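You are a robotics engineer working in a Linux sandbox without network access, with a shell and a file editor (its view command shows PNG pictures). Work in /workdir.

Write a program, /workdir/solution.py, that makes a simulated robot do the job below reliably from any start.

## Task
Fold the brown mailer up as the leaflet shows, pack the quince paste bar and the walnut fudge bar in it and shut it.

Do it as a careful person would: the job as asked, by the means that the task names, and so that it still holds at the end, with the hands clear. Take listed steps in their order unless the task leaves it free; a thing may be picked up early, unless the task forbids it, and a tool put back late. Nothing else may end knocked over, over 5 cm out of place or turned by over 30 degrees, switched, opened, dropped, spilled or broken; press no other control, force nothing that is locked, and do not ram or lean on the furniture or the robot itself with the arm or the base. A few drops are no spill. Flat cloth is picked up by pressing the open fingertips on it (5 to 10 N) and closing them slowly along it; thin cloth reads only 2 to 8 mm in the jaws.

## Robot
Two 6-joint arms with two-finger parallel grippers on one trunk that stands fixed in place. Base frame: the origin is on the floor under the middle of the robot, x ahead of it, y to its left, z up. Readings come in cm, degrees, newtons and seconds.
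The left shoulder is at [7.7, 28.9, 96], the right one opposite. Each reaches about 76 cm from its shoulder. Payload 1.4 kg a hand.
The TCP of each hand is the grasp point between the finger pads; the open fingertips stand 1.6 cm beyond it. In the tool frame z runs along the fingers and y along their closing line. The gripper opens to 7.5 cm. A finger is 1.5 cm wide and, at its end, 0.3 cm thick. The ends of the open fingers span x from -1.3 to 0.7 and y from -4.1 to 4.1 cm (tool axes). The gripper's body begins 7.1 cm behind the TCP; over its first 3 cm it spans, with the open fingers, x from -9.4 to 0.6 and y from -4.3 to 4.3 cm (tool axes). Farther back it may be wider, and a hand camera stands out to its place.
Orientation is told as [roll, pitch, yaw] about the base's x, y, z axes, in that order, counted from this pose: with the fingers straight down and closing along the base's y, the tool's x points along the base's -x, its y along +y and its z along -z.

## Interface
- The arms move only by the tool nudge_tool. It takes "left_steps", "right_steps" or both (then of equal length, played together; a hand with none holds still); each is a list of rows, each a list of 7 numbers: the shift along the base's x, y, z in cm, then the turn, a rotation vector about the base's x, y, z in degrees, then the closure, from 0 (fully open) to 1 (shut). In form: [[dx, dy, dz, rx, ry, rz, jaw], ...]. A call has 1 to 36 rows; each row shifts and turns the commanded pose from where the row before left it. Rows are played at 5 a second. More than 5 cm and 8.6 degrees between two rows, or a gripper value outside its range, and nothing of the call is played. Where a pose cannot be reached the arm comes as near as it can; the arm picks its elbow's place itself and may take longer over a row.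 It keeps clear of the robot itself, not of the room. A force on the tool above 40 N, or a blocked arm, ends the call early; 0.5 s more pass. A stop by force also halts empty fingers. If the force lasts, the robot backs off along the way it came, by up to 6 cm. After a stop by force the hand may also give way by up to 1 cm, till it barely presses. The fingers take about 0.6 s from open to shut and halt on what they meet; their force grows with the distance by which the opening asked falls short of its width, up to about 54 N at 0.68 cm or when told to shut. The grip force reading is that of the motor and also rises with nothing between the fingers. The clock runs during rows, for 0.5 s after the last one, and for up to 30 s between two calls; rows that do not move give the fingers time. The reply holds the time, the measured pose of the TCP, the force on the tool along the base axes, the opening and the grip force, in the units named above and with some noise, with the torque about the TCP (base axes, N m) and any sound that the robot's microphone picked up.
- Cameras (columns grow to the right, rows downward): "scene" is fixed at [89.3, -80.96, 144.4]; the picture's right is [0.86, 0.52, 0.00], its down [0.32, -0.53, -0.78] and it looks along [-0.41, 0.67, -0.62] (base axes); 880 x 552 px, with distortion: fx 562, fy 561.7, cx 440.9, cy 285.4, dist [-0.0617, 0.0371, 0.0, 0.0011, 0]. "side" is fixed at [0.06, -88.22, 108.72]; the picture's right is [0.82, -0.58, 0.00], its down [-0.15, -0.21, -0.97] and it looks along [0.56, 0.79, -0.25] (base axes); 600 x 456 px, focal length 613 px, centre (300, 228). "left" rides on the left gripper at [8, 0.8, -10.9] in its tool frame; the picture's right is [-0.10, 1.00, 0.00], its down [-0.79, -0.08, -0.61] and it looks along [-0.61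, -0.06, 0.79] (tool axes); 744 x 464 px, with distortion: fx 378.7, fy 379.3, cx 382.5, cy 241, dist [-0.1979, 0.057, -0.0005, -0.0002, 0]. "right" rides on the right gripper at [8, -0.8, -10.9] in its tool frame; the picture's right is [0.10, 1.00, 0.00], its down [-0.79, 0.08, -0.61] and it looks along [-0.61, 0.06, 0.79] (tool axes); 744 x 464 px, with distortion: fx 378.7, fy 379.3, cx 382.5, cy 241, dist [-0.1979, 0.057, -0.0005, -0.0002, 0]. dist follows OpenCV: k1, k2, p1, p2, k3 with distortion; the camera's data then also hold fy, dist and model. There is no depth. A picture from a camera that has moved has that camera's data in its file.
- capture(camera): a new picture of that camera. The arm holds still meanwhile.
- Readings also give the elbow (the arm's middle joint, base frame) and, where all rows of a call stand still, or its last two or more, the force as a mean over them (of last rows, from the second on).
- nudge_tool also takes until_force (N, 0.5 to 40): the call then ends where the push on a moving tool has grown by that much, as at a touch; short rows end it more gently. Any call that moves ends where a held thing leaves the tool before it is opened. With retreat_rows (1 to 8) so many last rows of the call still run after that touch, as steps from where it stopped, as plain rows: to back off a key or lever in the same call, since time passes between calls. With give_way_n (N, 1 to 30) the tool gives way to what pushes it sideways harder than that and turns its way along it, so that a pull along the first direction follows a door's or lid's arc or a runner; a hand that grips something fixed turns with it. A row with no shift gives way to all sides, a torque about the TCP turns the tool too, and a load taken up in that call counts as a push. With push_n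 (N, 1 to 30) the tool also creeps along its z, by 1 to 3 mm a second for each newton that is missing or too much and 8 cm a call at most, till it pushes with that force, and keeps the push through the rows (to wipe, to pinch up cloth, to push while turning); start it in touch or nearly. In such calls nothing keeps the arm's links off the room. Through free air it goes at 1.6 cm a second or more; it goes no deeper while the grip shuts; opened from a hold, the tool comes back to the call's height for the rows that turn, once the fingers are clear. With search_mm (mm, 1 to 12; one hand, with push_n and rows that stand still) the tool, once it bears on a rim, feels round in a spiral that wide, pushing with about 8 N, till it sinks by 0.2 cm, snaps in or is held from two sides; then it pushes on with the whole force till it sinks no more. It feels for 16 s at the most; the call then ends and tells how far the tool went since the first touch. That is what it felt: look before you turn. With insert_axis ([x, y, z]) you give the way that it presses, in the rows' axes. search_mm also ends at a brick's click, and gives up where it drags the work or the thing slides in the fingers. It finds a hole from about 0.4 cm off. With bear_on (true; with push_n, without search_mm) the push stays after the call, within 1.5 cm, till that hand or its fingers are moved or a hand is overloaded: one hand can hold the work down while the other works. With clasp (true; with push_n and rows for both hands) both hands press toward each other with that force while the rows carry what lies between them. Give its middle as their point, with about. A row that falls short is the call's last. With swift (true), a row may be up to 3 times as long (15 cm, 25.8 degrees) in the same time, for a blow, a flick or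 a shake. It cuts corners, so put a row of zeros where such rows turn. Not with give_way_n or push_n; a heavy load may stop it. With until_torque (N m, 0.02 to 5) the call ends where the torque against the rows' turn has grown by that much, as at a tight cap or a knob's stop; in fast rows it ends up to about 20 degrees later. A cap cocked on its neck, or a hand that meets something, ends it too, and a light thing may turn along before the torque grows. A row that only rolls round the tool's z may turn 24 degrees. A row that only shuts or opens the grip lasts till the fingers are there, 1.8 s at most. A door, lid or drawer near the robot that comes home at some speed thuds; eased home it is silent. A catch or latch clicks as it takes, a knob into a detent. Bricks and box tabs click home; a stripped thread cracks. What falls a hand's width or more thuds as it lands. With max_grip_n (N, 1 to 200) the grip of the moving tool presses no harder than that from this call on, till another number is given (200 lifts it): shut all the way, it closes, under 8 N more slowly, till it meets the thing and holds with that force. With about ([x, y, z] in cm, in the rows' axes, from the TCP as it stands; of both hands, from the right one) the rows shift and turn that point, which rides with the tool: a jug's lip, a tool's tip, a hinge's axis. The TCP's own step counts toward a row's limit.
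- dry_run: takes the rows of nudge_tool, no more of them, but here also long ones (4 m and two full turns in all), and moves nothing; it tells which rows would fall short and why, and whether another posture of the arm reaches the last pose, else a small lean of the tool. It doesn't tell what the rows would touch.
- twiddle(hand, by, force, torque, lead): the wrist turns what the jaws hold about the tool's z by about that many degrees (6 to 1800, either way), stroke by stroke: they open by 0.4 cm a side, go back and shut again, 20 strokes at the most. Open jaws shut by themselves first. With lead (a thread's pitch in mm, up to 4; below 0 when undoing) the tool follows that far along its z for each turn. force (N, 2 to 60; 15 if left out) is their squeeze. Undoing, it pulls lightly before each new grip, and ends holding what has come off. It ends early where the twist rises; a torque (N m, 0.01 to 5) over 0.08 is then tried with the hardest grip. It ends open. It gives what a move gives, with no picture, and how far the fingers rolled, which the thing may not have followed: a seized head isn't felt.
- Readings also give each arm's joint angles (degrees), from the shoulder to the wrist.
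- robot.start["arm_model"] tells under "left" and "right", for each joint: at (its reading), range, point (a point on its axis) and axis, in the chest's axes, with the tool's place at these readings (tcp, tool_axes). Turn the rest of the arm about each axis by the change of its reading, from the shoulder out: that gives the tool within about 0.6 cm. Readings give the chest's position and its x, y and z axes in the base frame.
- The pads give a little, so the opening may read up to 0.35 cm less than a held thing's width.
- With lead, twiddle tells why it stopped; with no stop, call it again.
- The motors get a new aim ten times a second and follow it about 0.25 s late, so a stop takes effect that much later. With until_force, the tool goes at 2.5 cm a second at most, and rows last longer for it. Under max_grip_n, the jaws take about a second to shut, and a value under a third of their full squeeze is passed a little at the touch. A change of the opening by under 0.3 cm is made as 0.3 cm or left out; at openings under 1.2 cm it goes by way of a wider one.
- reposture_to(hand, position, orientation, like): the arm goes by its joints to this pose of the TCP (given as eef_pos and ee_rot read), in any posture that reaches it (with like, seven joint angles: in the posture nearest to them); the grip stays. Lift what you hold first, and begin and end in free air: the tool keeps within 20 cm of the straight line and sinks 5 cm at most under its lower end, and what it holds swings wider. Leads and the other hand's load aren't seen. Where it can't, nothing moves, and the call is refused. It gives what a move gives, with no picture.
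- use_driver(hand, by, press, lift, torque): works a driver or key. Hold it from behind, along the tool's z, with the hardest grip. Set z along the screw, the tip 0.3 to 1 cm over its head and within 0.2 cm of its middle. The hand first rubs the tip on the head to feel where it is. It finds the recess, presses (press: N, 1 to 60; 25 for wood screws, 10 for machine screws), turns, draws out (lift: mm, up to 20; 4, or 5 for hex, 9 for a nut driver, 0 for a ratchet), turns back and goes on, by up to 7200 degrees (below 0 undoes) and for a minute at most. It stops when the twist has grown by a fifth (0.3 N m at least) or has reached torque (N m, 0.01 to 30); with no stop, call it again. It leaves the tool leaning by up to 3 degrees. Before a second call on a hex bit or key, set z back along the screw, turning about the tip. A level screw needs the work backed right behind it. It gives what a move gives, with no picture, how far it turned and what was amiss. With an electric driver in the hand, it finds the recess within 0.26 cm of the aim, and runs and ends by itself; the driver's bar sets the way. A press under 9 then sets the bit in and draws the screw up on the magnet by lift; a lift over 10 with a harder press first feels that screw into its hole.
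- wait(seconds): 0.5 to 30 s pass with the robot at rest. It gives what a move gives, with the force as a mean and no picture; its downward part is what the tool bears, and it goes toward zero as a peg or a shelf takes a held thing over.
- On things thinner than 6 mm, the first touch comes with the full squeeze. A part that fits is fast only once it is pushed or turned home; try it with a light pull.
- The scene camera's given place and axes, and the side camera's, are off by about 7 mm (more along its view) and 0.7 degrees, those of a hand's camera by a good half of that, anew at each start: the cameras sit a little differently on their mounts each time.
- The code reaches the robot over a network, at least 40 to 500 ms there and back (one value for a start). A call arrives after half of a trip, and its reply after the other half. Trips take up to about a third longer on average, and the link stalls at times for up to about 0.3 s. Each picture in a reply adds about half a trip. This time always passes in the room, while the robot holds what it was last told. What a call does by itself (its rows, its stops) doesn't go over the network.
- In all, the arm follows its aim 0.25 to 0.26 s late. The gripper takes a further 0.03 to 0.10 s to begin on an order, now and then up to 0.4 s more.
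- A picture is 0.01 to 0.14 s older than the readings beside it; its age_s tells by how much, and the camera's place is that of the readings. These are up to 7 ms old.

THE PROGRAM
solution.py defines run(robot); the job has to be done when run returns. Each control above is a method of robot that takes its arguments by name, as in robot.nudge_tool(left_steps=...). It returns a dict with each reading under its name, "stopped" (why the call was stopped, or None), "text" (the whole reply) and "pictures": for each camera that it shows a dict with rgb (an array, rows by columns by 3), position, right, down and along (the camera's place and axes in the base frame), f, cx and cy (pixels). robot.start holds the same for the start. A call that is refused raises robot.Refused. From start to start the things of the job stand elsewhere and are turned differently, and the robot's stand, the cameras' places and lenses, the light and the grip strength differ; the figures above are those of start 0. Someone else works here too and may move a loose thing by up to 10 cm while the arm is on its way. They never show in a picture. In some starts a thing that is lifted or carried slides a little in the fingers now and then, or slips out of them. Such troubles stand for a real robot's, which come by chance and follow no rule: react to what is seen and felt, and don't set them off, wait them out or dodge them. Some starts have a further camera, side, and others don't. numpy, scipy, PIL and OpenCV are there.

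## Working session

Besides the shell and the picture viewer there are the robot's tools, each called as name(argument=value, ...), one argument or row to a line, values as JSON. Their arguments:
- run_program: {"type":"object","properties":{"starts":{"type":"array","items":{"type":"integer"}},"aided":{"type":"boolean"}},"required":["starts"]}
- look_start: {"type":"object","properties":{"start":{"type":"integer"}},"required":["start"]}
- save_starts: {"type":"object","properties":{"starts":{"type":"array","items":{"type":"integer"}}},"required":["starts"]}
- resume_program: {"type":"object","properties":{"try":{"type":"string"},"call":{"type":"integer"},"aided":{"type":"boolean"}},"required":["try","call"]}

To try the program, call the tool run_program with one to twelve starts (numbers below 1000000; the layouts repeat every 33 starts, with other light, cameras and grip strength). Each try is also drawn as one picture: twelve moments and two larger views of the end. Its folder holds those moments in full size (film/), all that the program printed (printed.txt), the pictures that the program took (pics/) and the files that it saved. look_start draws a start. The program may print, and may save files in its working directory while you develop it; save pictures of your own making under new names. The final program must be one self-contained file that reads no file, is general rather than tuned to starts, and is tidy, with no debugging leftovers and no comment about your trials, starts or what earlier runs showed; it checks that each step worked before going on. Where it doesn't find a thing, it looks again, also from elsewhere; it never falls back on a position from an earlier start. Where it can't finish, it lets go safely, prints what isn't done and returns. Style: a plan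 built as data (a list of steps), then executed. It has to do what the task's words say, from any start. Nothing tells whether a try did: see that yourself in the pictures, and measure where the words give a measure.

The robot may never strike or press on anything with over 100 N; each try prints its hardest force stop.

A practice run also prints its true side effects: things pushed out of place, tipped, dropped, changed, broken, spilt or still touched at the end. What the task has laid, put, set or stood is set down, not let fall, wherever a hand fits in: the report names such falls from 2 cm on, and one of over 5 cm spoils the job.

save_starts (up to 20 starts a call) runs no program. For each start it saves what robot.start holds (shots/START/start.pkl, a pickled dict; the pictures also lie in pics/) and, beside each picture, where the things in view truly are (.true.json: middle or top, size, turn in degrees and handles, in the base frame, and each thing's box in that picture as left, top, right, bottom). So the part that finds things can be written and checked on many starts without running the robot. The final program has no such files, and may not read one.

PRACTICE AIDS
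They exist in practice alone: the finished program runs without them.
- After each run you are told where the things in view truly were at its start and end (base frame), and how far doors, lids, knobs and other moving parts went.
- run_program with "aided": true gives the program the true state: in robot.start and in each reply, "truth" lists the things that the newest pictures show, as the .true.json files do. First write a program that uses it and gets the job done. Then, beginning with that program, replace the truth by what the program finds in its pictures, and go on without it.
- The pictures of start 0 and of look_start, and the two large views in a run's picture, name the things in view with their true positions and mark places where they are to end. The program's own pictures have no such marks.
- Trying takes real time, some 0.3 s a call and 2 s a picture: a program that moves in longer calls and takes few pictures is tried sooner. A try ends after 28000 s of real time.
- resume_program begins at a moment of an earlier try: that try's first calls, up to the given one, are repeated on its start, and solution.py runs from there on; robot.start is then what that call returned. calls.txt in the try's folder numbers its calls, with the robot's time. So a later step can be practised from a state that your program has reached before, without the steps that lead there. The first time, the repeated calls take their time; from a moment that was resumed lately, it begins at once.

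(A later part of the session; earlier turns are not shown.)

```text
truly, at the start (base frame, cm): brown mailer middle [45.4, -0.4, 74.1], turned -101.0 degrees; quince paste bar middle [44.0, 29.9, 74.9], turned -59.0 degrees; brown mailer inside top [45.8, -0.5, 74.3], turned -101.0 degrees; walnut fudge bar middle [50.7, -35.7, 74.8], turned -159.0 degrees; neck gasket middle [42.6, -71.0, 74.3], turned -90.0 degrees; neck collar middle [42.6, -80.0, 74.4], turned -90.0 degrees; riser tube middle [62.6, -71.0, 83.6], turned -90.0 degrees; level sleeve middle [62.6, -65.0, 77.5], turned -90.0 degrees; draining block middle [62.6, -71.0, 75.9], turned -90.0 degrees; brown mailer right inner wall middle [41.7, -19.2, 74.1], turned to 0.0 degrees (shut 90.0, open 0.0); gas charger middle [62.6, -76.5, 77.8], turned -90.0 degrees; brown mailer right wall top middle [42.3, -15.9, 74.1], turned to 0.0 degrees (shut 90.0, open 0.0)
truly, at the end (base frame, cm): brown mailer middle [40.1, 1.5, 74.1], turned -79.0 degrees; quince paste bar middle [40.3, 0.9, 75.2], turned -84.0 degrees; brown mailer inside top [40.5, 1.6, 74.3], turned -79.0 degrees; walnut fudge bar middle [40.6, 3.4, 77.0], turned -81.0 degrees; brown mailer left wall top middle [38.4, 10.4, 80.2], turned to 91.2 degrees (shut 90.0, open 0.0); brown mailer right wall top middle [41.7, -7.3, 80.2], turned to 92.9 degrees (shut 90.0, open 0.0); brown mailer left front ear middle [35.3, 9.8, 77.1], turned to 89.5 degrees (shut 90.0, open 0.0); brown mailer left outer wall middle [38.4, 10.7, 77.2], turned to 89.6 degrees (shut 90.0, open 0.0); brown mailer right front ear middle [38.6, -7.9, 77.1], turned to 89.5 degrees (shut 90.0, open 0.0); brown mailer left lid wing middle [38.7, 9.7, 77.8], turned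 to 89.0 degrees (shut 90.0, open 0.0); brown mailer left inner wall middle [38.5, 10.0, 77.2], turned to 88.2 degrees (shut 90.0, open 0.0); brown mailer left back ear middle [41.5, 11.0, 77.0], turned to 89.5 degrees (shut 90.0, open 0.0); brown mailer right outer wall middle [41.8, -7.7, 77.2], turned to 89.6 degrees (shut 90.0, open 0.0); brown mailer right lid wing middle [41.7, -6.5, 77.8], turned to 89.0 degrees (shut 90.0, open 0.0); brown mailer right inner wall middle [41.6, -7.0, 77.2], turned to 86.5 degrees (shut 90.0, open 0.0); brown mailer right back ear middle [44.8, -6.8, 77.0], turned to 89.5 degrees (shut 90.0, open 0.0)
truly, parts that move: brown mailer right inner wall turns from 90 (shut) to 0 (open) degrees: 0 at the start, 0 to 109.9 on the way, 86.5 at the end; brown mailer right wall top turns from 90 (shut) to 0 (open) degrees: 0 at the start, -1.6 to 98.9 on the way, 92.9 at the end; brown mailer left front ear turns from 90 (shut) to 0 (open) degrees: -0 at the start, -25.7 to 155 on the way, 89.5 at the end; brown mailer right front ear turns from 90 (shut) to 0 (open) degrees: -0 at the start, -25.7 to 157.7 on the way, 89.5 at the end; brown mailer right outer wall turns from 90 (shut) to 0 (open) degrees: -0 at the start, -2.1 to 93.1 on the way, 89.6 at the end; brown mailer left inner wall turns from 90 (shut) to 0 (open) degrees: 0 at the start, -0.1 to 105.8 on the way, 88.2 at the end; brown mailer left wall top turns from 90 (shut) to 0 (open) degrees: 0 at the start, -0.1 to 99.5 on the way, 91.2 at the end; brown mailer left outer wall turns from 90 (shut) to 0 (open) degrees: -0 at the start, -0.1 to 90.4 on the way, 89.6 at the end
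fold and lock the right side wall: the right hand has strayed from its way
The mailer is folded, packed and shut.
END 18.2 call 584 t1236 cpu37 pics 126 M(40.1,1.5,74.1 y-79 t0) err(0.7 0.4 -0.5) tuck=84/88 Rtop=89/93
tries 3.2 7.2 10.2 18.2

start 4: the program ran to its end; ended at 1158 s after 575 calls; force stops 0; side effects: none; picture: runs/078_start4/film.png
truly, at the start (base frame, cm): brown mailer middle [38.8, 6.0, 74.1], turned -145.0 degrees; quince paste bar middle [48.5, 38.1, 74.9], turned -104.0 degrees; brown mailer inside top [39.1, 5.7, 74.3], turned -145.0 degrees; walnut fudge bar middle [42.2, -31.3, 74.8], turned 7.0 degrees; brown mailer front wall middle [33.9, 13.2, 74.1], turned to 0.0 degrees (shut 90.0, open 0.0); brown mailer left front ear middle [43.4, 19.6, 74.1], turned to -0.0 degrees (shut 90.0, open 0.0); brown mailer left outer wall middle [49.0, 13.1, 74.1], turned to -0.0 degrees (shut 90.0, open 0.0); brown mailer right front ear middle [24.5, 6.6, 74.1], turned to -0.0 degrees (shut 90.0, open 0.0); riser tube middle [52.6, -66.0, 83.6], turned -90.0 degrees; brown mailer left wall top middle [51.8, 15.0, 74.1], turned to 0.0 degrees (shut 90.0, open 0.0); neck gasket middle [32.6, -66.0, 74.3], turned -90.0 degrees; brown mailer left inner wall middle [54.6, 16.9, 74.1], turned to 0.0 degrees (shut 90.0, open 0.0); brown mailer right outer wall middle [28.6, -1.0, 74.1], turned to -0.0 degrees (shut 90.0, open 0.0); brown mailer back wall middle [43.8, -1.1, 74.1], turned to -0.0 degrees (shut 90.0, open 0.0); brown mailer left back ear middle [53.2, 5.5, 74.1], turned to 0.0 degrees (shut 90.0, open 0.0); brown mailer right wall top middle [25.9, -2.9, 74.1], turned to 0.0 degrees (shut 90.0, open 0.0)
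truly, at the end (base frame, cm): brown mailer middle [40.5, 0.4, 74.1], turned -84.0 degrees; quince paste bar middle [40.9, 0.6, 75.2], turned 93.0 degrees; brown mailer inside top [40.9, 0.4, 74.3], turned -84.0 degrees; walnut fudge bar middle [40.4, -0.1, 77.0], turned 93.0 degrees; brown mailer left wall top middle [39.6, 9.4, 80.2], turned to 92.9 degrees (shut 90.0, open 0.0); brown mailer right wall top middle [41.4, -8.6, 80.2], turned to 93.2 degrees (shut 90.0, open 0.0); brown mailer left front ear middle [36.5, 9.0, 77.1], turned to 89.5 degrees (shut 90.0, open 0.0); brown mailer left outer wall middle [39.6, 9.7, 77.2], turned to 89.6 degrees (shut 90.0, open 0.0); brown mailer left lid wing middle [39.8, 8.6, 77.8], turned to 89.0 degrees (shut 90.0, open 0.0); brown mailer right front ear middle [38.3, -8.9, 77.1], turned to 89.5 degrees (shut 90.0, open 0.0); brown mailer left inner wall middle [39.7, 9.0, 77.2], turned to 86.4 degrees (shut 90.0, open 0.0); brown mailer right outer wall middle [41.5, -8.9, 77.2], turned to 89.6 degrees (shut 90.0, open 0.0); brown mailer right lid wing middle [41.5, -7.8, 77.8], turned to 89.0 degrees (shut 90.0, open 0.0); brown mailer left back ear middle [42.7, 9.7, 77.0], turned to 89.5 degrees (shut 90.0, open 0.0); brown mailer right inner wall middle [41.4, -8.2, 77.2], turned to 86.1 degrees (shut 90.0, open 0.0); brown mailer right back ear middle [44.5, -8.3, 77.0], turned to 89.5 degrees (shut 90.0, open 0.0)
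truly, parts that move: brown mailer front wall turns from 90 (shut) to 0 (open) degrees: 0 at the start, 0 to 144.3 on the way, 89.3 at the end; brown mailer left front ear turns from 90 (shut) to 0 (open) degrees: -0 at the start, -17.6 to 153 on the way, 89.5 at the end; brown mailer left outer wall turns from 90 (shut) to 0 (open) degrees: -0 at the start, -0.3 to 90.4 on the way, 89.6 at the end; brown mailer right front ear turns from 90 (shut) to 0 (open) degrees: -0 at the start, -17.6 to 154.3 on the way, 89.5 at the end; brown mailer left wall top turns from 90 (shut) to 0 (open) degrees: 0 at the start, -0.5 to 99.4 on the way, 92.9 at the end; brown mailer left inner wall turns from 90 (shut) to 0 (open) degrees: 0 at the start, 0 to 106.7 on the way, 86.4 at the end; brown mailer right outer wall turns from 90 (shut) to 0 (open) degrees: -0 at the start, -0 to 92.5 on the way, 89.6 at the end; brown mailer back wall turns from 90 (shut) to 0 (open) degrees: -0 at the start, -0 to 148.6 on the way, 90.9 at the end
fold and lock the right side wall: the move was cut short (row 6 (row 6: the arm would meet the other arm; short by 1.7 cm and 0.0 degrees))
The mailer is folded, packed and shut.
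END 18.1 call 575 t1158 cpu35 pics 126 M(40.5,0.4,74.1 y-84 t0) err(0.2 0.2 0.1) Ltop=89/93 Lin=90/86 Rtop=90/93 Rin=90/86
tries 7.2 10.2

start 7: the program ran to its end; ended at 1020 s after 498 calls; force stops 0; side effects: none; picture: runs/078_start7/film.png
truly, at the start (base frame, cm): brown mailer middle [51.0, -6.6, 74.1], turned 133.0 degrees; quince paste bar middle [44.0, 21.2, 74.9], turned 9.0 degrees; brown mailer inside top [50.7, -6.9, 74.3], turned 133.0 degrees; walnut fudge bar middle [37.4, -41.8, 74.8], turned -171.0 degrees; brown mailer right inner wall middle [37.9, 7.3, 74.1], turned to 0.0 degrees (shut 90.0, open 0.0); brown mailer right back ear middle [36.9, -4.1, 74.1], turned to 0.0 degrees (shut 90.0, open 0.0); brown mailer right wall top middle [40.2, 4.9, 74.1], turned to 0.0 degrees (shut 90.0, open 0.0); brown mailer right outer wall middle [42.5, 2.4, 74.1], turned to -0.0 degrees (shut 90.0, open 0.0); brown mailer right lid wing middle [31.2, -10.9, 74.1], turned to 0.0 degrees (shut 90.0, open 0.0); brown mailer tuck flap middle [32.5, -24.0, 74.1], turned to -0.0 degrees (shut 90.0, open 0.0); brown mailer lid middle [38.4, -18.4, 74.1], turned to -0.0 degrees (shut 90.0, open 0.0); brown mailer back wall middle [44.7, -12.6, 74.1], turned to -0.0 degrees (shut 90.0, open 0.0); brown mailer right front ear middle [49.4, 7.6, 74.1], turned to -0.0 degrees (shut 90.0, open 0.0); brown mailer left lid wing middle [45.6, -26.1, 74.1], turned to 0.0 degrees (shut 90.0, open 0.0); brown mailer left back ear middle [52.6, -20.8, 74.1], turned to 0.0 degrees (shut 90.0, open 0.0); brown mailer front wall middle [57.3, -0.7, 74.1], turned to 0.0 degrees (shut 90.0, open 0.0)
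truly, at the end (base frame, cm): brown mailer middle [39.6, -0.9, 74.1], turned -84.0 degrees; quince paste bar middle [40.0, -0.9, 75.2], turned -86.0 degrees; brown mailer inside top [40.0, -0.8, 74.3], turned -84.0 degrees; walnut fudge bar middle [39.5, -1.2, 77.0], turned -85.0 degrees; brown mailer left wall top middle [38.7, 8.1, 80.2], turned to 93.1 degrees (shut 90.0, open 0.0); brown mailer right wall top middle [40.6, -9.8, 80.2], turned to 92.9 degrees (shut 90.0, open 0.0); brown mailer left front ear middle [35.5, 7.8, 77.1], turned to 89.5 degrees (shut 90.0, open 0.0); brown mailer left outer wall middle [38.6, 8.4, 77.2], turned to 89.6 degrees (shut 90.0, open 0.0); brown mailer left lid wing middle [38.8, 7.3, 77.8], turned to 89.0 degrees (shut 90.0, open 0.0); brown mailer right front ear middle [37.5, -10.2, 77.1], turned to 89.5 degrees (shut 90.0, open 0.0); brown mailer left inner wall middle [38.7, 7.7, 77.2], turned to 86.2 degrees (shut 90.0, open 0.0); brown mailer right outer wall middle [40.7, -10.2, 77.2], turned to 89.6 degrees (shut 90.0, open 0.0); brown mailer left back ear middle [41.7, 8.4, 77.0], turned to 89.5 degrees (shut 90.0, open 0.0); brown mailer right lid wing middle [40.6, -9.0, 77.8], turned to 89.0 degrees (shut 90.0, open 0.0); brown mailer right inner wall middle [40.6, -9.4, 77.2], turned to 86.4 degrees (shut 90.0, open 0.0); brown mailer right back ear middle [43.7, -9.5, 77.0], turned to 89.5 degrees (shut 90.0, open 0.0)
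truly, parts that move: brown mailer right inner wall turns from 90 (shut) to 0 (open) degrees: 0 at the start, 0 to 110.5 on the way, 86.4 at the end; brown mailer right back ear turns from 90 (shut) to 0 (open) degrees: 0 at the start, -49.2 to 150.3 on the way, 89.5 at the end; brown mailer right wall top turns from 90 (shut) to 0 (open) degrees: 0 at the start, -1.6 to 98.6 on the way, 92.9 at the end; brown mailer right outer wall turns from 90 (shut) to 0 (open) degrees: -0 at the start, -0 to 90.4 on the way, 89.6 at the end; brown mailer right lid wing turns from 90 (shut) to 0 (open) degrees: 0 at the start, 0 to 151.6 on the way, 89 at the end; brown mailer tuck flap turns from 90 (shut) to 0 (open) degrees: -0 at the start, -0 to 114.3 on the way, 88.1 at the end; brown mailer lid turns from 90 (shut) to 0 (open) degrees: -0 at the start, -23.3 to 91.5 on the way, 91.5 at the end; brown mailer back wall turns from 90 (shut) to 0 (open) degrees: -0 at the start, -0 to 153.5 on the way, 90.9 at the end
The mailer is folded, packed and shut.
END 18.1 call 498 t1019 cpu31 pics 106 M(39.6,-0.9,74.1 y-84 t0) err(0.8 0.4 0.3) tuck=85/88 Ltop=89/93 Lin=90/86 Rtop=90/93 Rin=90/86
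tries 7.2

start 9: the program ran to its end; ended at 752 s after 386 calls; force stops 1, the hardest at 40 N; side effects: none; picture: runs/078_start9/film.png
truly, at the start (base frame, cm): brown mailer middle [49.9, -11.4, 74.1], turned -13.0 degrees; quince paste bar middle [42.2, 19.0, 74.9], turned -173.0 degrees; brown mailer inside top [50.0, -11.0, 74.3], turned -13.0 degrees; walnut fudge bar middle [48.6, -29.8, 74.8], turned -146.0 degrees; brown mailer left inner wall middle [31.3, -7.2, 74.1], turned to -0.0 degrees (shut 90.0, open 0.0); brown mailer left wall top middle [34.5, -7.9, 74.1], turned to -0.0 degrees (shut 90.0, open 0.0); brown mailer left back ear middle [40.6, -0.5, 74.1], turned to 0.0 degrees (shut 90.0, open 0.0); brown mailer left lid wing middle [43.6, 7.8, 74.1], turned to 0.0 degrees (shut 90.0, open 0.0); brown mailer left outer wall middle [37.8, -8.6, 74.1], turned to -0.0 degrees (shut 90.0, open 0.0); neck gasket middle [42.6, -66.0, 74.3], turned -90.0 degrees; neck collar middle [42.6, -75.0, 74.4], turned -90.0 degrees; brown mailer left front ear middle [36.8, -17.2, 74.1], turned to -0.0 degrees (shut 90.0, open 0.0); brown mailer back wall middle [51.8, -2.9, 74.1], turned to -0.0 degrees (shut 90.0, open 0.0); brown mailer lid middle [53.7, 5.4, 74.1], turned to -0.0 degrees (shut 90.0, open 0.0); brown mailer tuck flap middle [55.6, 13.4, 74.1], turned to -0.0 degrees (shut 90.0, open 0.0); riser tube middle [62.6, -66.0, 83.6], turned -90.0 degrees
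truly, at the end (base frame, cm): brown mailer middle [41.0, 0.1, 74.1], turned -91.0 degrees; quince paste bar middle [42.8, 41.3, 74.9], turned 179.0 degrees; brown mailer inside top [41.4, 0.1, 74.3], turned -91.0 degrees; walnut fudge bar middle [42.0, -41.9, 74.8], turned 180.0 degrees; brown mailer right inner wall middle [40.9, -12.5, 81.9], turned to 9.9 degrees (shut 90.0, open 0.0); brown mailer right wall top middle [40.8, -13.5, 78.8], turned to 53.7 degrees (shut 90.0, open 0.0); brown mailer right lid wing middle [47.9, -10.4, 85.7], turned to 1.4 degrees (shut 90.0, open 0.0); brown mailer left lid wing middle [48.2, 10.5, 85.7], turned to 0.1 degrees (shut 90.0, open 0.0); brown mailer left front ear middle [37.6, 9.4, 77.3], turned to 83.5 degrees (shut 90.0, open 0.0); brown mailer right front ear middle [37.4, -9.0, 77.3], turned to 85.9 degrees (shut 90.0, open 0.0); brown mailer right outer wall middle [40.9, -11.4, 76.3], turned to 44.3 degrees (shut 90.0, open 0.0); brown mailer left inner wall middle [41.3, 19.2, 74.2], turned to -0.0 degrees (shut 90.0, open 0.0); brown mailer tuck flap middle [48.7, 0.0, 93.7], turned to 16.7 degrees (shut 90.0, open 0.0); brown mailer left wall top middle [41.2, 15.9, 74.2], turned to -0.0 degrees (shut 90.0, open 0.0); brown mailer right back ear middle [44.3, -9.2, 77.3], turned to 82.1 degrees (shut 90.0, open 0.0); brown mailer left back ear middle [44.5, 9.5, 77.3], turned to 81.4 degrees (shut 90.0, open 0.0)
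truly, parts that move: brown mailer left inner wall turns from 90 (shut) to 0 (open) degrees: -0 at the start, -0 to -0 on the way, -0 at the end; brown mailer left wall top turns from 90 (shut) to 0 (open) degrees: -0 at the start, -0 to -0 on the way, -0 at the end; brown mailer left back ear turns from 90 (shut) to 0 (open) degrees: 0 at the start, -25.9 to 150.1 on the way, 81.4 at the end; brown mailer left lid wing turns from 90 (shut) to 0 (open) degrees: 0 at the start, 0 to 0.1 on the way, 0.1 at the end; brown mailer left outer wall turns from 90 (shut) to 0 (open) degrees: -0 at the start, -0 to 0.1 on the way, 0 at the end; brown mailer left front ear turns from 90 (shut) to 0 (open) degrees: -0 at the start, -26.1 to 153 on the way, 83.5 at the end; brown mailer back wall turns from 90 (shut) to 0 (open) degrees: -0 at the start, -0 to 147.2 on the way, 85.5 at the end; brown mailer lid turns from 90 (shut) to 0 (open) degrees: -0 at the start, -18.5 to 10.1 on the way, -5.2 at the end
fold and lock the right side wall: the move was cut short (row 6 (row 6: the arm would meet the other arm; short by 2.0 cm and 0.0 degrees))
fold and lock the right side wall: the move was cut short (stopped in row 10 (right hand): the force on the tool passed its limit at 40 N (the readings are from after the stop); the commanded pose is now the measured one)
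fold and lock the right side wall: the move was cut short (row 5 (row 5: the arm would meet the other arm; short by 1.6 cm and 3.0 degrees))
fold and lock the right side wall: the right hand has strayed from its way
Not done: fold and lock the right side wall; fold and lock the left side wall; pack the quince paste bar; pack the walnut fudge bar; fold the left wing; fold the right wing; fold the tuck flap; tip the lid forward; shut the lid
END 10.4 call 386 t752 cpu25 pics 83 M(41.0,0.1,74.1 y-91 t0) err(0.4 0.4 0.5) Lfear=88/84 Rfear=82/86 Rout=23/44 Rtop=60/54 Rin=126/10
tries 7.2 10.2 10.3 10.4

start 11: the program ran to its end; ended at 1167 s after 499 calls; force stops 0; side effects: none; picture: runs/078_start11/film.png
truly, at the start (base frame, cm): brown mailer middle [44.4, 3.3, 74.1], turned -20.0 degrees; quince paste bar middle [39.9, 35.7, 74.9], turned -133.0 degrees; brown mailer inside top [44.5, 3.7, 74.3], turned -20.0 degrees; walnut fudge bar middle [48.3, -33.8, 74.8], turned 69.0 degrees; brown mailer left front ear middle [30.6, -0.7, 74.1], turned to -0.0 degrees (shut 90.0, open 0.0); brown mailer front wall middle [41.3, -4.8, 74.1], turned to 0.0 degrees (shut 90.0, open 0.0); brown mailer left outer wall middle [32.8, 7.7, 74.1], turned to -0.0 degrees (shut 90.0, open 0.0); brown mailer left wall top middle [29.6, 8.9, 74.1], turned to 0.0 degrees (shut 90.0, open 0.0); brown mailer right front ear middle [52.1, -8.7, 74.1], turned to -0.0 degrees (shut 90.0, open 0.0); brown mailer left inner wall middle [26.5, 10.0, 74.1], turned to 0.0 degrees (shut 90.0, open 0.0); brown mailer right outer wall middle [56.0, -1.0, 74.1], turned to -0.0 degrees (shut 90.0, open 0.0); brown mailer left back ear middle [36.6, 15.4, 74.1], turned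 to 0.0 degrees (shut 90.0, open 0.0); brown mailer back wall middle [47.4, 11.5, 74.1], turned to -0.0 degrees (shut 90.0, open 0.0); brown mailer left lid wing middle [40.7, 23.2, 74.1], turned to 0.0 degrees (shut 90.0, open 0.0); brown mailer right wall top middle [59.2, -2.2, 74.1], turned to 0.0 degrees (shut 90.0, open 0.0); brown mailer tuck flap middle [53.3, 27.2, 74.1], turned to -0.0 degrees (shut 90.0, open 0.0)
truly, at the end (base frame, cm): brown mailer middle [42.4, 0.0, 74.1], turned -98.0 degrees; quince paste bar middle [42.3, 0.1, 75.2], turned 86.0 degrees; brown mailer inside top [42.8, -0.1, 74.3], turned -98.0 degrees; walnut fudge bar middle [42.0, 0.1, 77.0], turned 86.0 degrees; brown mailer right wall top middle [41.2, -9.0, 80.2], turned to 93.0 degrees (shut 90.0, open 0.0); brown mailer left wall top middle [43.7, 8.9, 80.2], turned to 93.3 degrees (shut 90.0, open 0.0); brown mailer right front ear middle [38.0, -8.5, 77.1], turned to 89.5 degrees (shut 90.0, open 0.0); brown mailer left front ear middle [40.6, 9.3, 77.1], turned to 89.5 degrees (shut 90.0, open 0.0); brown mailer right outer wall middle [41.1, -9.3, 77.2], turned to 89.6 degrees (shut 90.0, open 0.0); brown mailer right lid wing middle [41.4, -8.1, 77.8], turned to 90.2 degrees (shut 90.0, open 0.0); brown mailer right inner wall middle [41.2, -8.6, 77.2], turned to 86.3 degrees (shut 90.0, open 0.0); brown mailer left outer wall middle [43.8, 9.2, 77.2], turned to 89.6 degrees (shut 90.0, open 0.0); brown mailer left lid wing middle [43.7, 8.1, 77.8], turned to 89.0 degrees (shut 90.0, open 0.0); brown mailer left inner wall middle [43.7, 8.5, 77.2], turned to 86.0 degrees (shut 90.0, open 0.0); brown mailer right back ear middle [44.2, -9.4, 77.0], turned to 89.5 degrees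 (shut 90.0, open 0.0); brown mailer left back ear middle [46.8, 8.5, 77.0], turned to 89.5 degrees (shut 90.0, open 0.0)
truly, parts that move: brown mailer left front ear turns from 90 (shut) to 0 (open) degrees: -0 at the start, -29.5 to 159.2 on the way, 89.5 at the end; brown mailer front wall turns from 90 (shut) to 0 (open) degrees: 0 at the start, 0 to 148.9 on the way, 89.3 at the end; brown mailer left outer wall turns from 90 (shut) to 0 (open) degrees: -0 at the start, -0.3 to 90.4 on the way, 89.6 at the end; brown mailer left wall top turns from 90 (shut) to 0 (open) degrees: 0 at the start, -0.1 to 99.5 on the way, 93.3 at the end; brown mailer right front ear turns from 90 (shut) to 0 (open) degrees: -0 at the start, -29.5 to 156 on the way, 89.5 at the end; brown mailer left inner wall turns from 90 (shut) to 0 (open) degrees: 0 at the start, -0.1 to 106 on the way, 86 at the end; brown mailer right outer wall turns from 90 (shut) to 0 (open) degrees: -0 at the start, -0 to 90.4 on the way, 89.6 at the end; brown mailer left back ear turns from 90 (shut) to 0 (open) degrees: 0 at the start, -29.1 to 149.5 on the way, 89.5 at the end
fold the tuck flap: the move was cut short (stopped in row 17 (right hand): the arm was blocked; the commanded pose is now the measured one)
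The mailer is folded, packed and shut.
END 18.1 call 499 t1165 cpu31 pics 105 M(42.4,0.0,74.1 y-98 t0) err(-0.4 0.2 0.0) Ltop=89/93 Lin=90/86 Rtop=90/93 Rin=90/86
tries 7.2

start 12: the program ran to its end; ended at 1132 s after 526 calls; force stops 0; side effects: none; picture: runs/078_start12/film.png
truly, at the start (base frame, cm): brown mailer middle [36.8, -8.7, 74.1], turned -91.0 degrees; quince paste bar middle [33.8, 21.9, 74.9], turned -22.0 degrees; brown mailer inside top [37.2, -8.7, 74.3], turned -91.0 degrees; walnut fudge bar middle [46.0, -36.2, 74.8], turned 45.0 degrees; brown mailer left front ear middle [28.6, 3.0, 74.1], turned to -0.0 degrees (shut 90.0, open 0.0); brown mailer left outer wall middle [37.1, 3.7, 74.1], turned to -0.0 degrees (shut 90.0, open 0.0); brown mailer left wall top middle [37.2, 7.1, 74.1], turned to 0.0 degrees (shut 90.0, open 0.0); brown mailer left inner wall middle [37.3, 10.4, 74.1], turned to 0.0 degrees (shut 90.0, open 0.0); brown mailer front wall middle [28.2, -8.5, 74.1], turned to 0.0 degrees (shut 90.0, open 0.0); brown mailer left back ear middle [45.7, 2.5, 74.1], turned to 0.0 degrees (shut 90.0, open 0.0); brown mailer back wall middle [45.5, -8.9, 74.1], turned to -0.0 degrees (shut 90.0, open 0.0); brown mailer right front ear middle [28.0, -20.0, 74.1], turned to -0.0 degrees (shut 90.0, open 0.0); brown mailer left lid wing middle [54.4, 1.3, 74.1], turned to 0.0 degrees (shut 90.0, open 0.0); brown mailer right outer wall middle [36.5, -21.1, 74.1], turned to -0.0 degrees (shut 90.0, open 0.0); brown mailer lid middle [54.1, -9.2, 74.1], turned to -0.0 degrees (shut 90.0, open 0.0); brown mailer right inner wall middle [36.4, -27.8, 74.1], turned to 0.0 degrees (shut 90.0, open 0.0)
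truly, at the end (base frame, cm): brown mailer middle [40.1, -0.1, 74.1], turned -83.0 degrees; quince paste bar middle [40.4, 0.3, 75.2], turned -85.0 degrees; brown mailer inside top [40.5, 0.0, 74.3], turned -83.0 degrees; walnut fudge bar middle [39.9, -0.2, 77.0], turned 96.0 degrees; brown mailer left wall top middle [38.9, 8.9, 80.2], turned to 93.0 degrees (shut 90.0, open 0.0); brown mailer right wall top middle [41.2, -9.0, 80.2], turned to 92.8 degrees (shut 90.0, open 0.0); brown mailer left front ear middle [35.8, 8.5, 77.1], turned to 89.5 degrees (shut 90.0, open 0.0); brown mailer left outer wall middle [38.9, 9.2, 77.2], turned to 89.6 degrees (shut 90.0, open 0.0); brown mailer right front ear middle [38.1, -9.4, 77.1], turned to 89.5 degrees (shut 90.0, open 0.0); brown mailer left lid wing middle [39.1, 8.1, 77.8], turned to 89.4 degrees (shut 90.0, open 0.0); brown mailer left inner wall middle [39.0, 8.5, 77.2], turned to 86.4 degrees (shut 90.0, open 0.0); brown mailer right outer wall middle [41.3, -9.3, 77.2], turned to 89.6 degrees (shut 90.0, open 0.0); brown mailer right lid wing middle [41.2, -8.2, 77.8], turned to 89.0 degrees (shut 90.0, open 0.0); brown mailer left back ear middle [42.0, 9.3, 77.0], turned to 89.5 degrees (shut 90.0, open 0.0); brown mailer right inner wall middle [41.2, -8.6, 77.2], turned to 86.5 degrees (shut 90.0, open 0.0); brown mailer right back ear middle [44.3, -8.6, 77.0], turned to 89.5 degrees (shut 90.0, open 0.0)
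truly, parts that move: brown mailer left front ear turns from 90 (shut) to 0 (open) degrees: -0 at the start, -21.9 to 155.9 on the way, 89.5 at the end; brown mailer left outer wall turns from 90 (shut) to 0 (open) degrees: -0 at the start, -0.1 to 90.4 on the way, 89.6 at the end; brown mailer left wall top turns from 90 (shut) to 0 (open) degrees: 0 at the start, -0.5 to 99.4 on the way, 93 at the end; brown mailer left inner wall turns from 90 (shut) to 0 (open) degrees: 0 at the start, 0 to 106.2 on the way, 86.4 at the end; brown mailer front wall turns from 90 (shut) to 0 (open) degrees: 0 at the start, 0 to 146 on the way, 89.3 at the end; brown mailer left back ear turns from 90 (shut) to 0 (open) degrees: 0 at the start, -30.5 to 145.9 on the way, 89.5 at the end; brown mailer back wall turns from 90 (shut) to 0 (open) degrees: -0 at the start, -0.1 to 149 on the way, 90.9 at the end; brown mailer right front ear turns from 90 (shut) to 0 (open) degrees: -0 at the start, -21.9 to 156.7 on the way, 89.5 at the end
The mailer is folded, packed and shut.
END 18.1 call 526 t1130 cpu33 pics 120 M(40.1,-0.1,74.1 y-83 t0) err(0.0 0.6 0.7) tuck=84/88 Ltop=90/93 Lin=90/86 Rtop=89/93
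tries 3.2 7.2

start 14: the program ran to its end; ended at 1038 s after 518 calls; force stops 0; side effects: none; picture: runs/078_start14/film.png
truly, at the start (base frame, cm): brown mailer middle [53.7, 5.7, 74.1], turned 48.0 degrees; quince paste bar middle [46.3, 34.5, 74.9], turned -165.0 degrees; brown mailer inside top [53.4, 6.0, 74.3], turned 48.0 degrees; walnut fudge bar middle [45.4, -30.0, 74.8], turned 74.0 degrees; brown mailer tuck flap middle [34.9, 22.8, 74.1], turned to -0.0 degrees (shut 90.0, open 0.0); brown mailer lid middle [40.9, 17.3, 74.1], turned to -0.0 degrees (shut 90.0, open 0.0); brown mailer left lid wing middle [33.9, 9.6, 74.1], turned to 0.0 degrees (shut 90.0, open 0.0); brown mailer left inner wall middle [40.9, -8.4, 74.1], turned to 0.0 degrees (shut 90.0, open 0.0); brown mailer left wall top middle [43.1, -6.0, 74.1], turned to 0.0 degrees (shut 90.0, open 0.0); brown mailer back wall middle [47.2, 11.6, 74.1], turned to -0.0 degrees (shut 90.0, open 0.0); brown mailer left outer wall middle [45.4, -3.5, 74.1], turned to -0.0 degrees (shut 90.0, open 0.0); brown mailer left back ear middle [39.6, 3.0, 74.1], turned to 0.0 degrees (shut 90.0, open 0.0); brown mailer right lid wing middle [47.9, 25.1, 74.1], turned to 0.0 degrees (shut 90.0, open 0.0); brown mailer left front ear middle [52.4, -8.5, 74.1], turned to -0.0 degrees (shut 90.0, open 0.0); brown mailer right back ear middle [55.1, 20.0, 74.1], turned to 0.0 degrees (shut 90.0, open 0.0); brown mailer right outer wall middle [62.0, 14.9, 74.1], turned to -0.0 degrees (shut 90.0, open 0.0)
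truly, at the end (base frame, cm): brown mailer middle [39.8, -0.2, 74.1], turned -83.0 degrees; quince paste bar middle [40.2, 0.0, 75.2], turned 95.0 degrees; brown mailer inside top [40.2, -0.2, 74.3], turned -83.0 degrees; walnut fudge bar middle [39.4, -0.3, 77.0], turned 95.0 degrees; brown mailer left wall top middle [38.7, 8.7, 80.2], turned to 93.0 degrees (shut 90.0, open 0.0); brown mailer right wall top middle [40.8, -9.2, 80.2], turned to 93.3 degrees (shut 90.0, open 0.0); brown mailer left front ear middle [35.6, 8.3, 77.1], turned to 89.5 degrees (shut 90.0, open 0.0); brown mailer left outer wall middle [38.7, 9.0, 77.2], turned to 89.6 degrees (shut 90.0, open 0.0); brown mailer right front ear middle [37.7, -9.6, 77.1], turned to 89.5 degrees (shut 90.0, open 0.0); brown mailer left lid wing middle [38.9, 7.9, 77.8], turned to 89.4 degrees (shut 90.0, open 0.0); brown mailer left inner wall middle [38.8, 8.3, 77.2], turned to 86.4 degrees (shut 90.0, open 0.0); brown mailer right outer wall middle [40.9, -9.5, 77.2], turned to 89.6 degrees (shut 90.0, open 0.0); brown mailer right lid wing middle [40.8, -8.4, 77.8], turned to 89.0 degrees (shut 90.0, open 0.0); brown mailer left back ear middle [41.8, 9.1, 77.0], turned to 89.5 degrees (shut 90.0, open 0.0); brown mailer right inner wall middle [40.8, -8.8, 77.2], turned to 86.0 degrees (shut 90.0, open 0.0); brown mailer right back ear middle [43.9, -8.8, 77.0], turned to 89.5 degrees (shut 90.0, open 0.0)
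truly, parts that move: brown mailer tuck flap turns from 90 (shut) to 0 (open) degrees: -0 at the start, -0 to 109.8 on the way, 88.1 at the end; brown mailer lid turns from 90 (shut) to 0 (open) degrees: -0 at the start, -25.7 to 91.5 on the way, 91.5 at the end; brown mailer left lid wing turns from 90 (shut) to 0 (open) degrees: 0 at the start, -0.3 to 152.5 on the way, 89.4 at the end; brown mailer left inner wall turns from 90 (shut) to 0 (open) degrees: 0 at the start, 0 to 106.3 on the way, 86.4 at the end; brown mailer left wall top turns from 90 (shut) to 0 (open) degrees: 0 at the start, -1.3 to 99.5 on the way, 93 at the end; brown mailer back wall turns from 90 (shut) to 0 (open) degrees: -0 at the start, -0 to 153.9 on the way, 90.9 at the end; brown mailer left outer wall turns from 90 (shut) to 0 (open) degrees: -0 at the start, -0 to 90.4 on the way, 89.6 at the end; brown mailer left back ear turns from 90 (shut) to 0 (open) degrees: 0 at the start, -50.6 to 153.2 on the way, 89.5 at the end
The mailer is folded, packed and shut.
END 18.1 call 518 t1037 cpu32 pics 114 M(39.8,-0.2,74.1 y-83 t0) err(0.1 0.5 -0.2) tuck=84/88 Ltop=90/93 Lin=90/86 Rtop=90/93 Rin=90/86
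tries 3.2 7.2
```

```bash
cd /workdir && cat src/60_skills.py | head -300
```

```text
# ---------------------------------------------------------------- handling the card

FIN = vec(-1.8, 0, 0.45)        # a point on the sloping edge of the fingers, on the side away from the camera
# Pairs of places on the blank's rim between which two fingertips can hold it, in both orders and on both halves:
# for each place u, v and the bearing from which it is open.
NOOKS = [[(s * u, v, 90 - s * (90 - way)) for u, v, way in pair[::order]] for s, order, pair in product(
    (1, -1), (1, -1), ([(14.7, 6.3, 45), (-14.7, -6.3, 225)], [(10.2, 12.2, 20), (-10.2, 12.2, 160)],
                       [(10.2, 12.2, 20), (-14.7, -6.3, 225)], [(8.6, 22.6, 35), (-14.7, -6.3, 225)],
                       [(0, 28.4, 90), (0, -11.6, -90)]))]
EAR_FOLDED = 70
AHEAD = vec(1, 0, 0)
FACING = vec(41, 0, -90)        # the mailer's place once its front and back wall stand: lid away from the robot


def hand_toward(direction):
    return "left" if direction[1] > 0 else "right"


def homeward(body, hand, point):
    return unit(level(body.arms[hand].points[0] - point))


def ease_off(body, shifts):
    """Take the push off hands where they have got to, and draw them away."""
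    routes = {}
    for hand, shift in shifts.items():
        arm = body.arms[hand]
        here = replace(arm.aim, point=arm.tip(arm.aim.at))
        routes[hand] = [here.moved(0.1 * unit(shift)), here.moved(shift)]
    body.move(routes)


def crosswise(body):
    """Where the flat blank is to lie: with its lid to the left or to the right, whichever is nearer."""
    yaw = 180 * round(body.belief.place[2] / 180)
    return vec(body.depth, -9 * cos(yaw), yaw)


def slide_routes(place, motion, nooks, lean):
    """The aims of two fingertips that stand on the table and carry the flat blank along between two of its nooks."""
    floors = [panel_poses(place + motion * share, [])["floor"] for share in np.linspace(0, 1, 7)]
    points = np.array([carry(floor, [(u, v, 0) for u, v, _ in nooks]) for floor in floors])
    routes = {}
    for hand, nook, own, other in zip(HANDS, nooks, points.swapaxes(0, 1), points.swapaxes(0, 1)[::-1]):
        inwards, ways, out = unit(other - own), unit(np.gradient(own, axis=0)), bearing(place[2] + nook[2])
        backs = np.cross(UP, inwards) * SIDE[hand]
        tools = [leaning(np.interp(point[0], (28, 56), (3, lean)), back, back) for point, back in zip(own, backs)]
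        if own[:, 0].min() < 28:        # the camera is turned aside, where it has no room toward the robot
            tools = [leaning(30, bearing(-90 * SIDE[hand]), bearing(-90 * SIDE[hand]))] * len(own)
        aims = [Aim(point + 0.2 * inward + 0.7 * abs(tool[2, 0]) * UP, tool, 1, 4.5 * inward + 2 * way - 3 * UP)
                for point, tool, inward, way in zip(own, tools, inwards, ways)]
        routes[hand] = [aims[0].moved(2 * out + 7 * UP), aims[0].moved(2 * out + 0.7 * UP), aims[0].moved(2 * out, -3 * UP),
                        aims[0].moved(0, -4 * out - 3 * UP)] + aims
    return routes


def slide_blank(body):
    """Take the flat blank between two fingertips, and slide and turn it as far toward its place as they reach."""
    place = body.belief.place.copy()
    gap = crosswise(body) - place

    def skew(routes):
        """How far the fingertips stand behind one another, at the worst; too near the robot counts as well."""
        left, right = (np.array([aim.point for aim in routes[hand]]) for hand in HANDS)
        return np.degrees(np.arccos(unit(left - right)[:, 1].min())) + 8 * max(0, near - np.r_[left, right][:, 0].min())

    for near, share, lean in product((29, 24), (1, 0.8, 0.6, 0.4, 0.2), (15, 30)):
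        choices = sorted((slide_routes(place, gap * share, nooks, lean) for nooks in NOOKS), key=skew)
        routes = next((routes for routes in choices if skew(routes) < 48 and body.reaches(routes)), None)
        if routes:
            break
    else:
        raise Trouble("the mailer is out of reach")
    body.travel({hand: route[0] for hand, route in routes.items()})
    if body.look() > 1:
        raise Trouble("the mailer has been moved")
    body.move({hand: route[1] for hand, route in routes.items()}, pace=2.5)
    body.move({hand: route[2:4] for hand, route in routes.items()}, pace=0.6, rest=1)
    body.trace({hand: route[4:] for hand, route in routes.items()}, pace=1, most=(0.6, 0.6, 0.3))
    ease_off(body, {hand: 6 * UP - level(route[-1].force) / 4 for hand, route in routes.items()})
    body.belief.state[Belief.PLACE] += gap * share
    body.belief.loosen(1.5, 5)


def hold_down(body, hand, point, tool, press=18):
    down = Aim(point, tool, 1)
    body.move({hand: [withdrawn(down, 7), withdrawn(down, 0.7)]}, pace=3)
    body.move({hand: down.moved(0, -press * UP)}, pace=0.6)


def against_holder(body, hand, aims, **options):
    """Take one hand through its aims while the other holds the mailer down and takes up half the sideways push."""
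    hold = body.arms[OTHER[hand]].aim
    body.move({hand: aims, OTHER[hand]: [hold.moved(0, hold.force * UP - level(aim.force) / 2) for aim in aims]},
              **options)


def spot(name, reach, along, depth=0.0):
    """A point of the flat blank: from a panel's hinge outward, along the hinge, and below the panel's middle."""
    panel = PANELS[name]
    return panel.pivot + panel.out * reach + panel.axis * along - UP * depth


def springback(name, angle):
    """The moment with which a crease resists being folded slowly."""
    return PANELS[name].stiffness * min(angle, 0.35 * angle + 12)


def edge_tool(out, lean, dip=0, yaw=0):
    """A tool whose jaws close across an edge: it dips on its camera's side, leans outward and swings that side out."""
    camera = np.cross(out, UP) * -np.sign(out[1])
    return turn(np.cross(camera, out) * yaw) @ turn(np.cross(UP, out) * lean) @ leaning(dip, camera, camera)


def meet_edge(body, hand, push):
    """Set a fingertip on the table beside a flat panel and slide it up to the edge that it is to push on."""
    out = -unit(level(push.force))
    body.travel({hand: push.moved(1.5 * out + 7 * UP)})
    body.move({hand: push.moved(1.2 * out + 0.7 * UP)}, pace=3)
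    route = [push.moved(1.2 * out, -2 * UP), push.moved(0, -2 * UP - 5 * out), push.moved(0, level(push.force) - 2 * UP)]
    against_holder(body, hand, route, pace=0.5)


def wedge_up(body, hand, name, u, opening=3.4):
    """Get a finger under a flat panel and raise it till its crease has given.

    The fingertip rocks on the table while its high corner presses on the panel's edge and takes that along.
    Then the finger leans back, so that its low corner goes into the gap.
    """
    panel, jaw = PANELS[name], 1 - opening / FULL_OPENING
    out, edge = body.way(*panel.out), vec(u, 0, 0) + panel.out * (panel.hinge + panel.reach)

    def rocking(lean, dip, yaw, push):
        tool = edge_tool(out, lean, dip, yaw)
        height = abs(tool[2]) @ (1.3, 0.3, 0)
        return Aim(body.at(*edge) + height * UP, tool, jaw, -2 * UP - push * out, pad(tool, out, opening) - (0.7, 0, 0))

    def lifting(angle):
        tool, push = edge_tool(out, 45), 0.5 + 2 * springback(name, min(angle, 15)) / panel.reach
        point = carry(body.panel(name, {name: angle}), edge)
        return Aim(point, tool, jaw, push * (UP - out), pad(tool, out, opening) - (0, 0, 1.3))

    meet_edge(body, hand, rocking(10, 0, 14, 8))
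    poses = [(10, 0, 14, 8), (10, 24, 14, 8), (28, 24, 4, 8), (45, 18, 0, 4)]
    against_holder(body, hand, [rocking(*now) for pair in zip(poses, poses[1:]) for now in np.linspace(*pair, 12)[1:]])
    against_holder(body, hand, [lifting(angle) for angle in range(11, 47, 7)], pace=0.25, rest=8)
    free = lifting(24)
    against_holder(body, hand, [free.moved(0), free.moved(3 * out), free.moved(6 * out + 5 * UP)], pace=1.5)
    body.belief.guess(name, 18, 8)


def pry_flap(body, hand, opening=3.4):
    """Press a finger against a side flap's edge and raise it by friction, till the inner wall's crease has given."""
    arm, name, out = body.arms[hand], f"{hand} inner wall", body.way(SIDE[hand], 0, 0)

    def prying(curl, push):
        place, tool = body.panel(name, flap(hand, 0, curl)), edge_tool(out, 15 - curl / 2)
        force = place[:3, :3] @ (-SIDE[hand] * push, 0, 1 + min(curl, 26) / 20)
        return Aim(carry(place, (SIDE[hand] * 22, 0, 0.1)), tool, 1 - opening / FULL_OPENING, force, pad(tool, out, opening))

    def overshoot(aim):
        return (aim.point - arm.tip(aim.at)) @ out

    meet_edge(body, hand, prying(0, 8))
    start, lift = overshoot(prying(0, 8)), 0
    for curl in np.linspace(0, 44, 7):
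        goal = prying(curl, np.interp(curl, (30, 44), (8, 6.5)))
        against_holder(body, hand, [goal.moved(lift * UP, goal.force)], pace=0.15, rest=12 * (curl == 44))
        if overshoot(goal) > start + 0.8:
            break
        lift = np.clip(lift + 0.5 * (goal.point - arm.tip(goal.at))[2], -1, 1.2)
    here = replace(arm.aim, point=arm.tip(arm.aim.at))
    against_holder(body, hand, [here.moved(0.5 * out), here.moved(2 * out), here.moved(4.5 * out + 6 * UP)], pace=1.5)
    for crease in hangs_on(name)[:2]:
        body.belief.guess(crease, 11, 6)


def open_gap(body, creases, least, action):
    """Work on a flat panel till it stays far enough off the table for a fingertip to go under it."""
    for _ in range(3):
        if sum(map(body.belief.angle, creases)) < least:
            action()
            body.look()
    if sum(map(body.belief.angle, creases)) < 0.75 * least:
        raise Trouble(f"the {creases[-1]} does not come off the table")


def pressing(body, name, angles, point, tool, extra=0.0):
    """The aim at which a shut fingertip holds a panel, and the creases that it hangs on, at these angles."""
    place = body.panel(name, angles)
    force = springback(name, angles[name]) / ((point - PANELS[name].pivot) @ PANELS[name].out) + extra
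    return Aim(carry(place, point), tool, 1, place[:3, 2] * force)


def near_side(body):
    """The sign of u on the robot's side, when the mailer lies crosswise."""
    return -np.sign(body.way(1, 0, 0)[0])


def wall_aims(body, name, angles, reach=4.6, **options):
    """The aims at which a fingertip holds the front or the back wall at these angles."""
    panel = PANELS[name]
    point = spot(name, reach, 3 * near_side(body) * panel.axis[0], 0.4)
    tool = leaning(55, body.way(*panel.out), -AHEAD)
    return [pressing(body, name, {name: angle}, point, tool, **options) for angle in angles]


def slip_under(body, hand, name, u, depth):
    """Slide a shut fingertip along the table under the raised edge of a panel."""
    panel = PANELS[name]
    out = body.way(*panel.out)
    low = Aim(body.at(u, 0, 0.3) + out * (panel.hinge + panel.reach), leaning(55, out, -AHEAD), 1)
    body.move({hand: [low.moved(2 * out + 2 * UP), low.moved(1.5 * out, -1.5 * UP)]}, pace=1.5)
    body.trace({hand: [low.moved(-share * depth * out, -3 * out) for share in (0.3, 0.7, 1)]})


def overfold_wall(body, hand, name, angles):
    """Push a wall past upright and hold it there till its crease has given."""
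    body.belief.guess(name, 68, 10)
    body.trace({hand: wall_aims(body, name, (*angles, 120, 120))})
    body.wait(3)
    body.move({hand: [aim.moved(0) for aim in wall_aims(body, name, (80, 50))]})


def raise_front_wall(body):
    body.belief.settle()
    back, u = body.way(0, 1, 0), 3 * near_side(body)
    hand, tool = hand_toward(-back), leaning(25, back, -AHEAD)
    body.travel({OTHER[hand]: Aim(body.at(u, 5, 10), tool, 1)})
    hold_down(body, OTHER[hand], body.at(u, 1, BOARD), tool)
    open_gap(body, ["front wall"], 9, partial(wedge_up, body, hand, "front wall", u))
    slip_under(body, hand, "front wall", u, 1.8)
    overfold_wall(body, hand, "front wall", (25, 45, 65, 85, 105))
    ease_off(body, {hand: -6 * back + 5 * UP, OTHER[hand]: 3 * back + 9 * UP})


def raise_back_wall(body):
    """Lift the lid by its tuck flap till the back wall stays off the table, then get behind that wall and raise it."""
    back, u = body.way(0, 1, 0), 3 * near_side(body)
    hand, holding, tool = hand_toward(back), leaning(32, -back, -AHEAD), leaning(55, back, -AHEAD)
    holder = OTHER[hand]

    def around(radius, angle):
        return Aim(body.at(u, 5.65 + radius * cos(angle), radius * sin(angle)), tool, 1)

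    body.travel({holder: Aim(body.at(0, -6, 13), holding, 1), hand: Aim(body.at(0, 32, 12), leaning(15, back, -AHEAD), 0.55)})
    lying = body.belief.angle("back wall") < 20
    if lying and body.belief.angle("tuck flap") < 9:
        body.move({holder: Aim(body.at(0, 10, 9), holding, 1)}, pace=3)
        hold_down(body, holder, body.at(u, 16.5, BOARD), holding)
        open_gap(body, ["tuck flap"], 9, partial(wedge_up, body, hand, "tuck flap", u))
        ease_off(body, {holder: 8 * UP})
    hold_down(body, holder, body.at(u, 0, BOARD), holding)
    body.belief.guess("back wall", 45, 20)
    if lying:
        radius = np.interp(body.belief.angle("tuck flap"), (20, 55), (19.7, 16.8))
        slip_under(body, hand, "tuck flap", u, 22.7 - radius)
        body.move({hand: [around(radius - angle / 90, angle) for angle in range(10, 101, 15)]}, pace=1.2, rest=8)
        body.move({hand: [around(20, 80), around(24, 55)]}, pace=2.5)
    body.move({hand: [around(25, 30), around(17, 11)]}, pace=2.5)
    body.trace({hand: [around(9, 19)]})
    overfold_wall(body, hand, "back wall", (40, 55, 70, 85, 105))
    ease_off(body, {hand: 5 * back + 1 * UP, holder: -3 * back + 9 * UP})
    body.move({hand: body.arms[hand].aim.moved(14 * back + 5 * UP)}, pace=3)
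    body.belief.guess("lid", 0, 5)


def squeeze_walls(body, angle=148):
    """Fold the front and the back wall toward each other, so far that they spring back to upright."""
    walls = {hand_toward(body.way(*PANELS[name].out)): name for name in ("front wall", "back wall")}
    outs = {hand: body.way(*PANELS[name].out) for hand, name in walls.items()}
    firsts = {hand: wall_aims(body, name, [body.belief.angle(name)], 5.3)[0] for hand, name in walls.items()}
    body.travel({hand: aim.moved((17 if walls[hand] == "back wall" else 8) * outs[hand] + 6 * UP)
                 for hand, aim in firsts.items()})
    body.move({hand: [aim.moved(4 * outs[hand]), aim.moved(outs[hand])] for hand, aim in firsts.items()})
    routes = {}
    for hand, name in walls.items():
        routes[hand] = [aim.moved(0, level(aim.force) * 0.3 - UP) for aim in wall_aims(body, name, (80, 95), 4.9)]
        routes[hand] += [aim.moved(0, aim.force * 0.7) for aim in wall_aims(body, name, (108, 120), 4.9)]
        routes[hand] += wall_aims(body, name, [131], 4.9)
        routes[hand] += wall_aims(body, name, [141], 4.9, extra=6) + wall_aims(body, name, [angle] * 3, 4.9, extra=13)
    body.trace(routes, rest=2, leeway=1.8)
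    body.wait(4)
    body.move({hand: [aim.moved(0, aim.force * share) for aim, share in zip(wall_aims(body, name, (120, 95, 70)), (0.6, 0.1, 0))]
               for hand, name in walls.items()}, pace=1)
    body.move({hand: body.arms[hand].aim.moved(9 * outs[hand] + 3 * UP) for hand in HANDS})
    for name in walls.values():
        body.belief.guess(name, 87, 6)
    for hand in HANDS:
        body.belief.guess(f"{hand} front ear", -7, 10)
        body.belief.guess(f"{hand} back ear", -15, 12)
    body.belief.guess("lid", -6, 5)
    body.belief.loosen(1.5, 4)


def gap_to(body, goal):
    return np.r_[goal[:2] - body.belief.place[:2], wrap(goal[2] - body.belief.place[2])]
```

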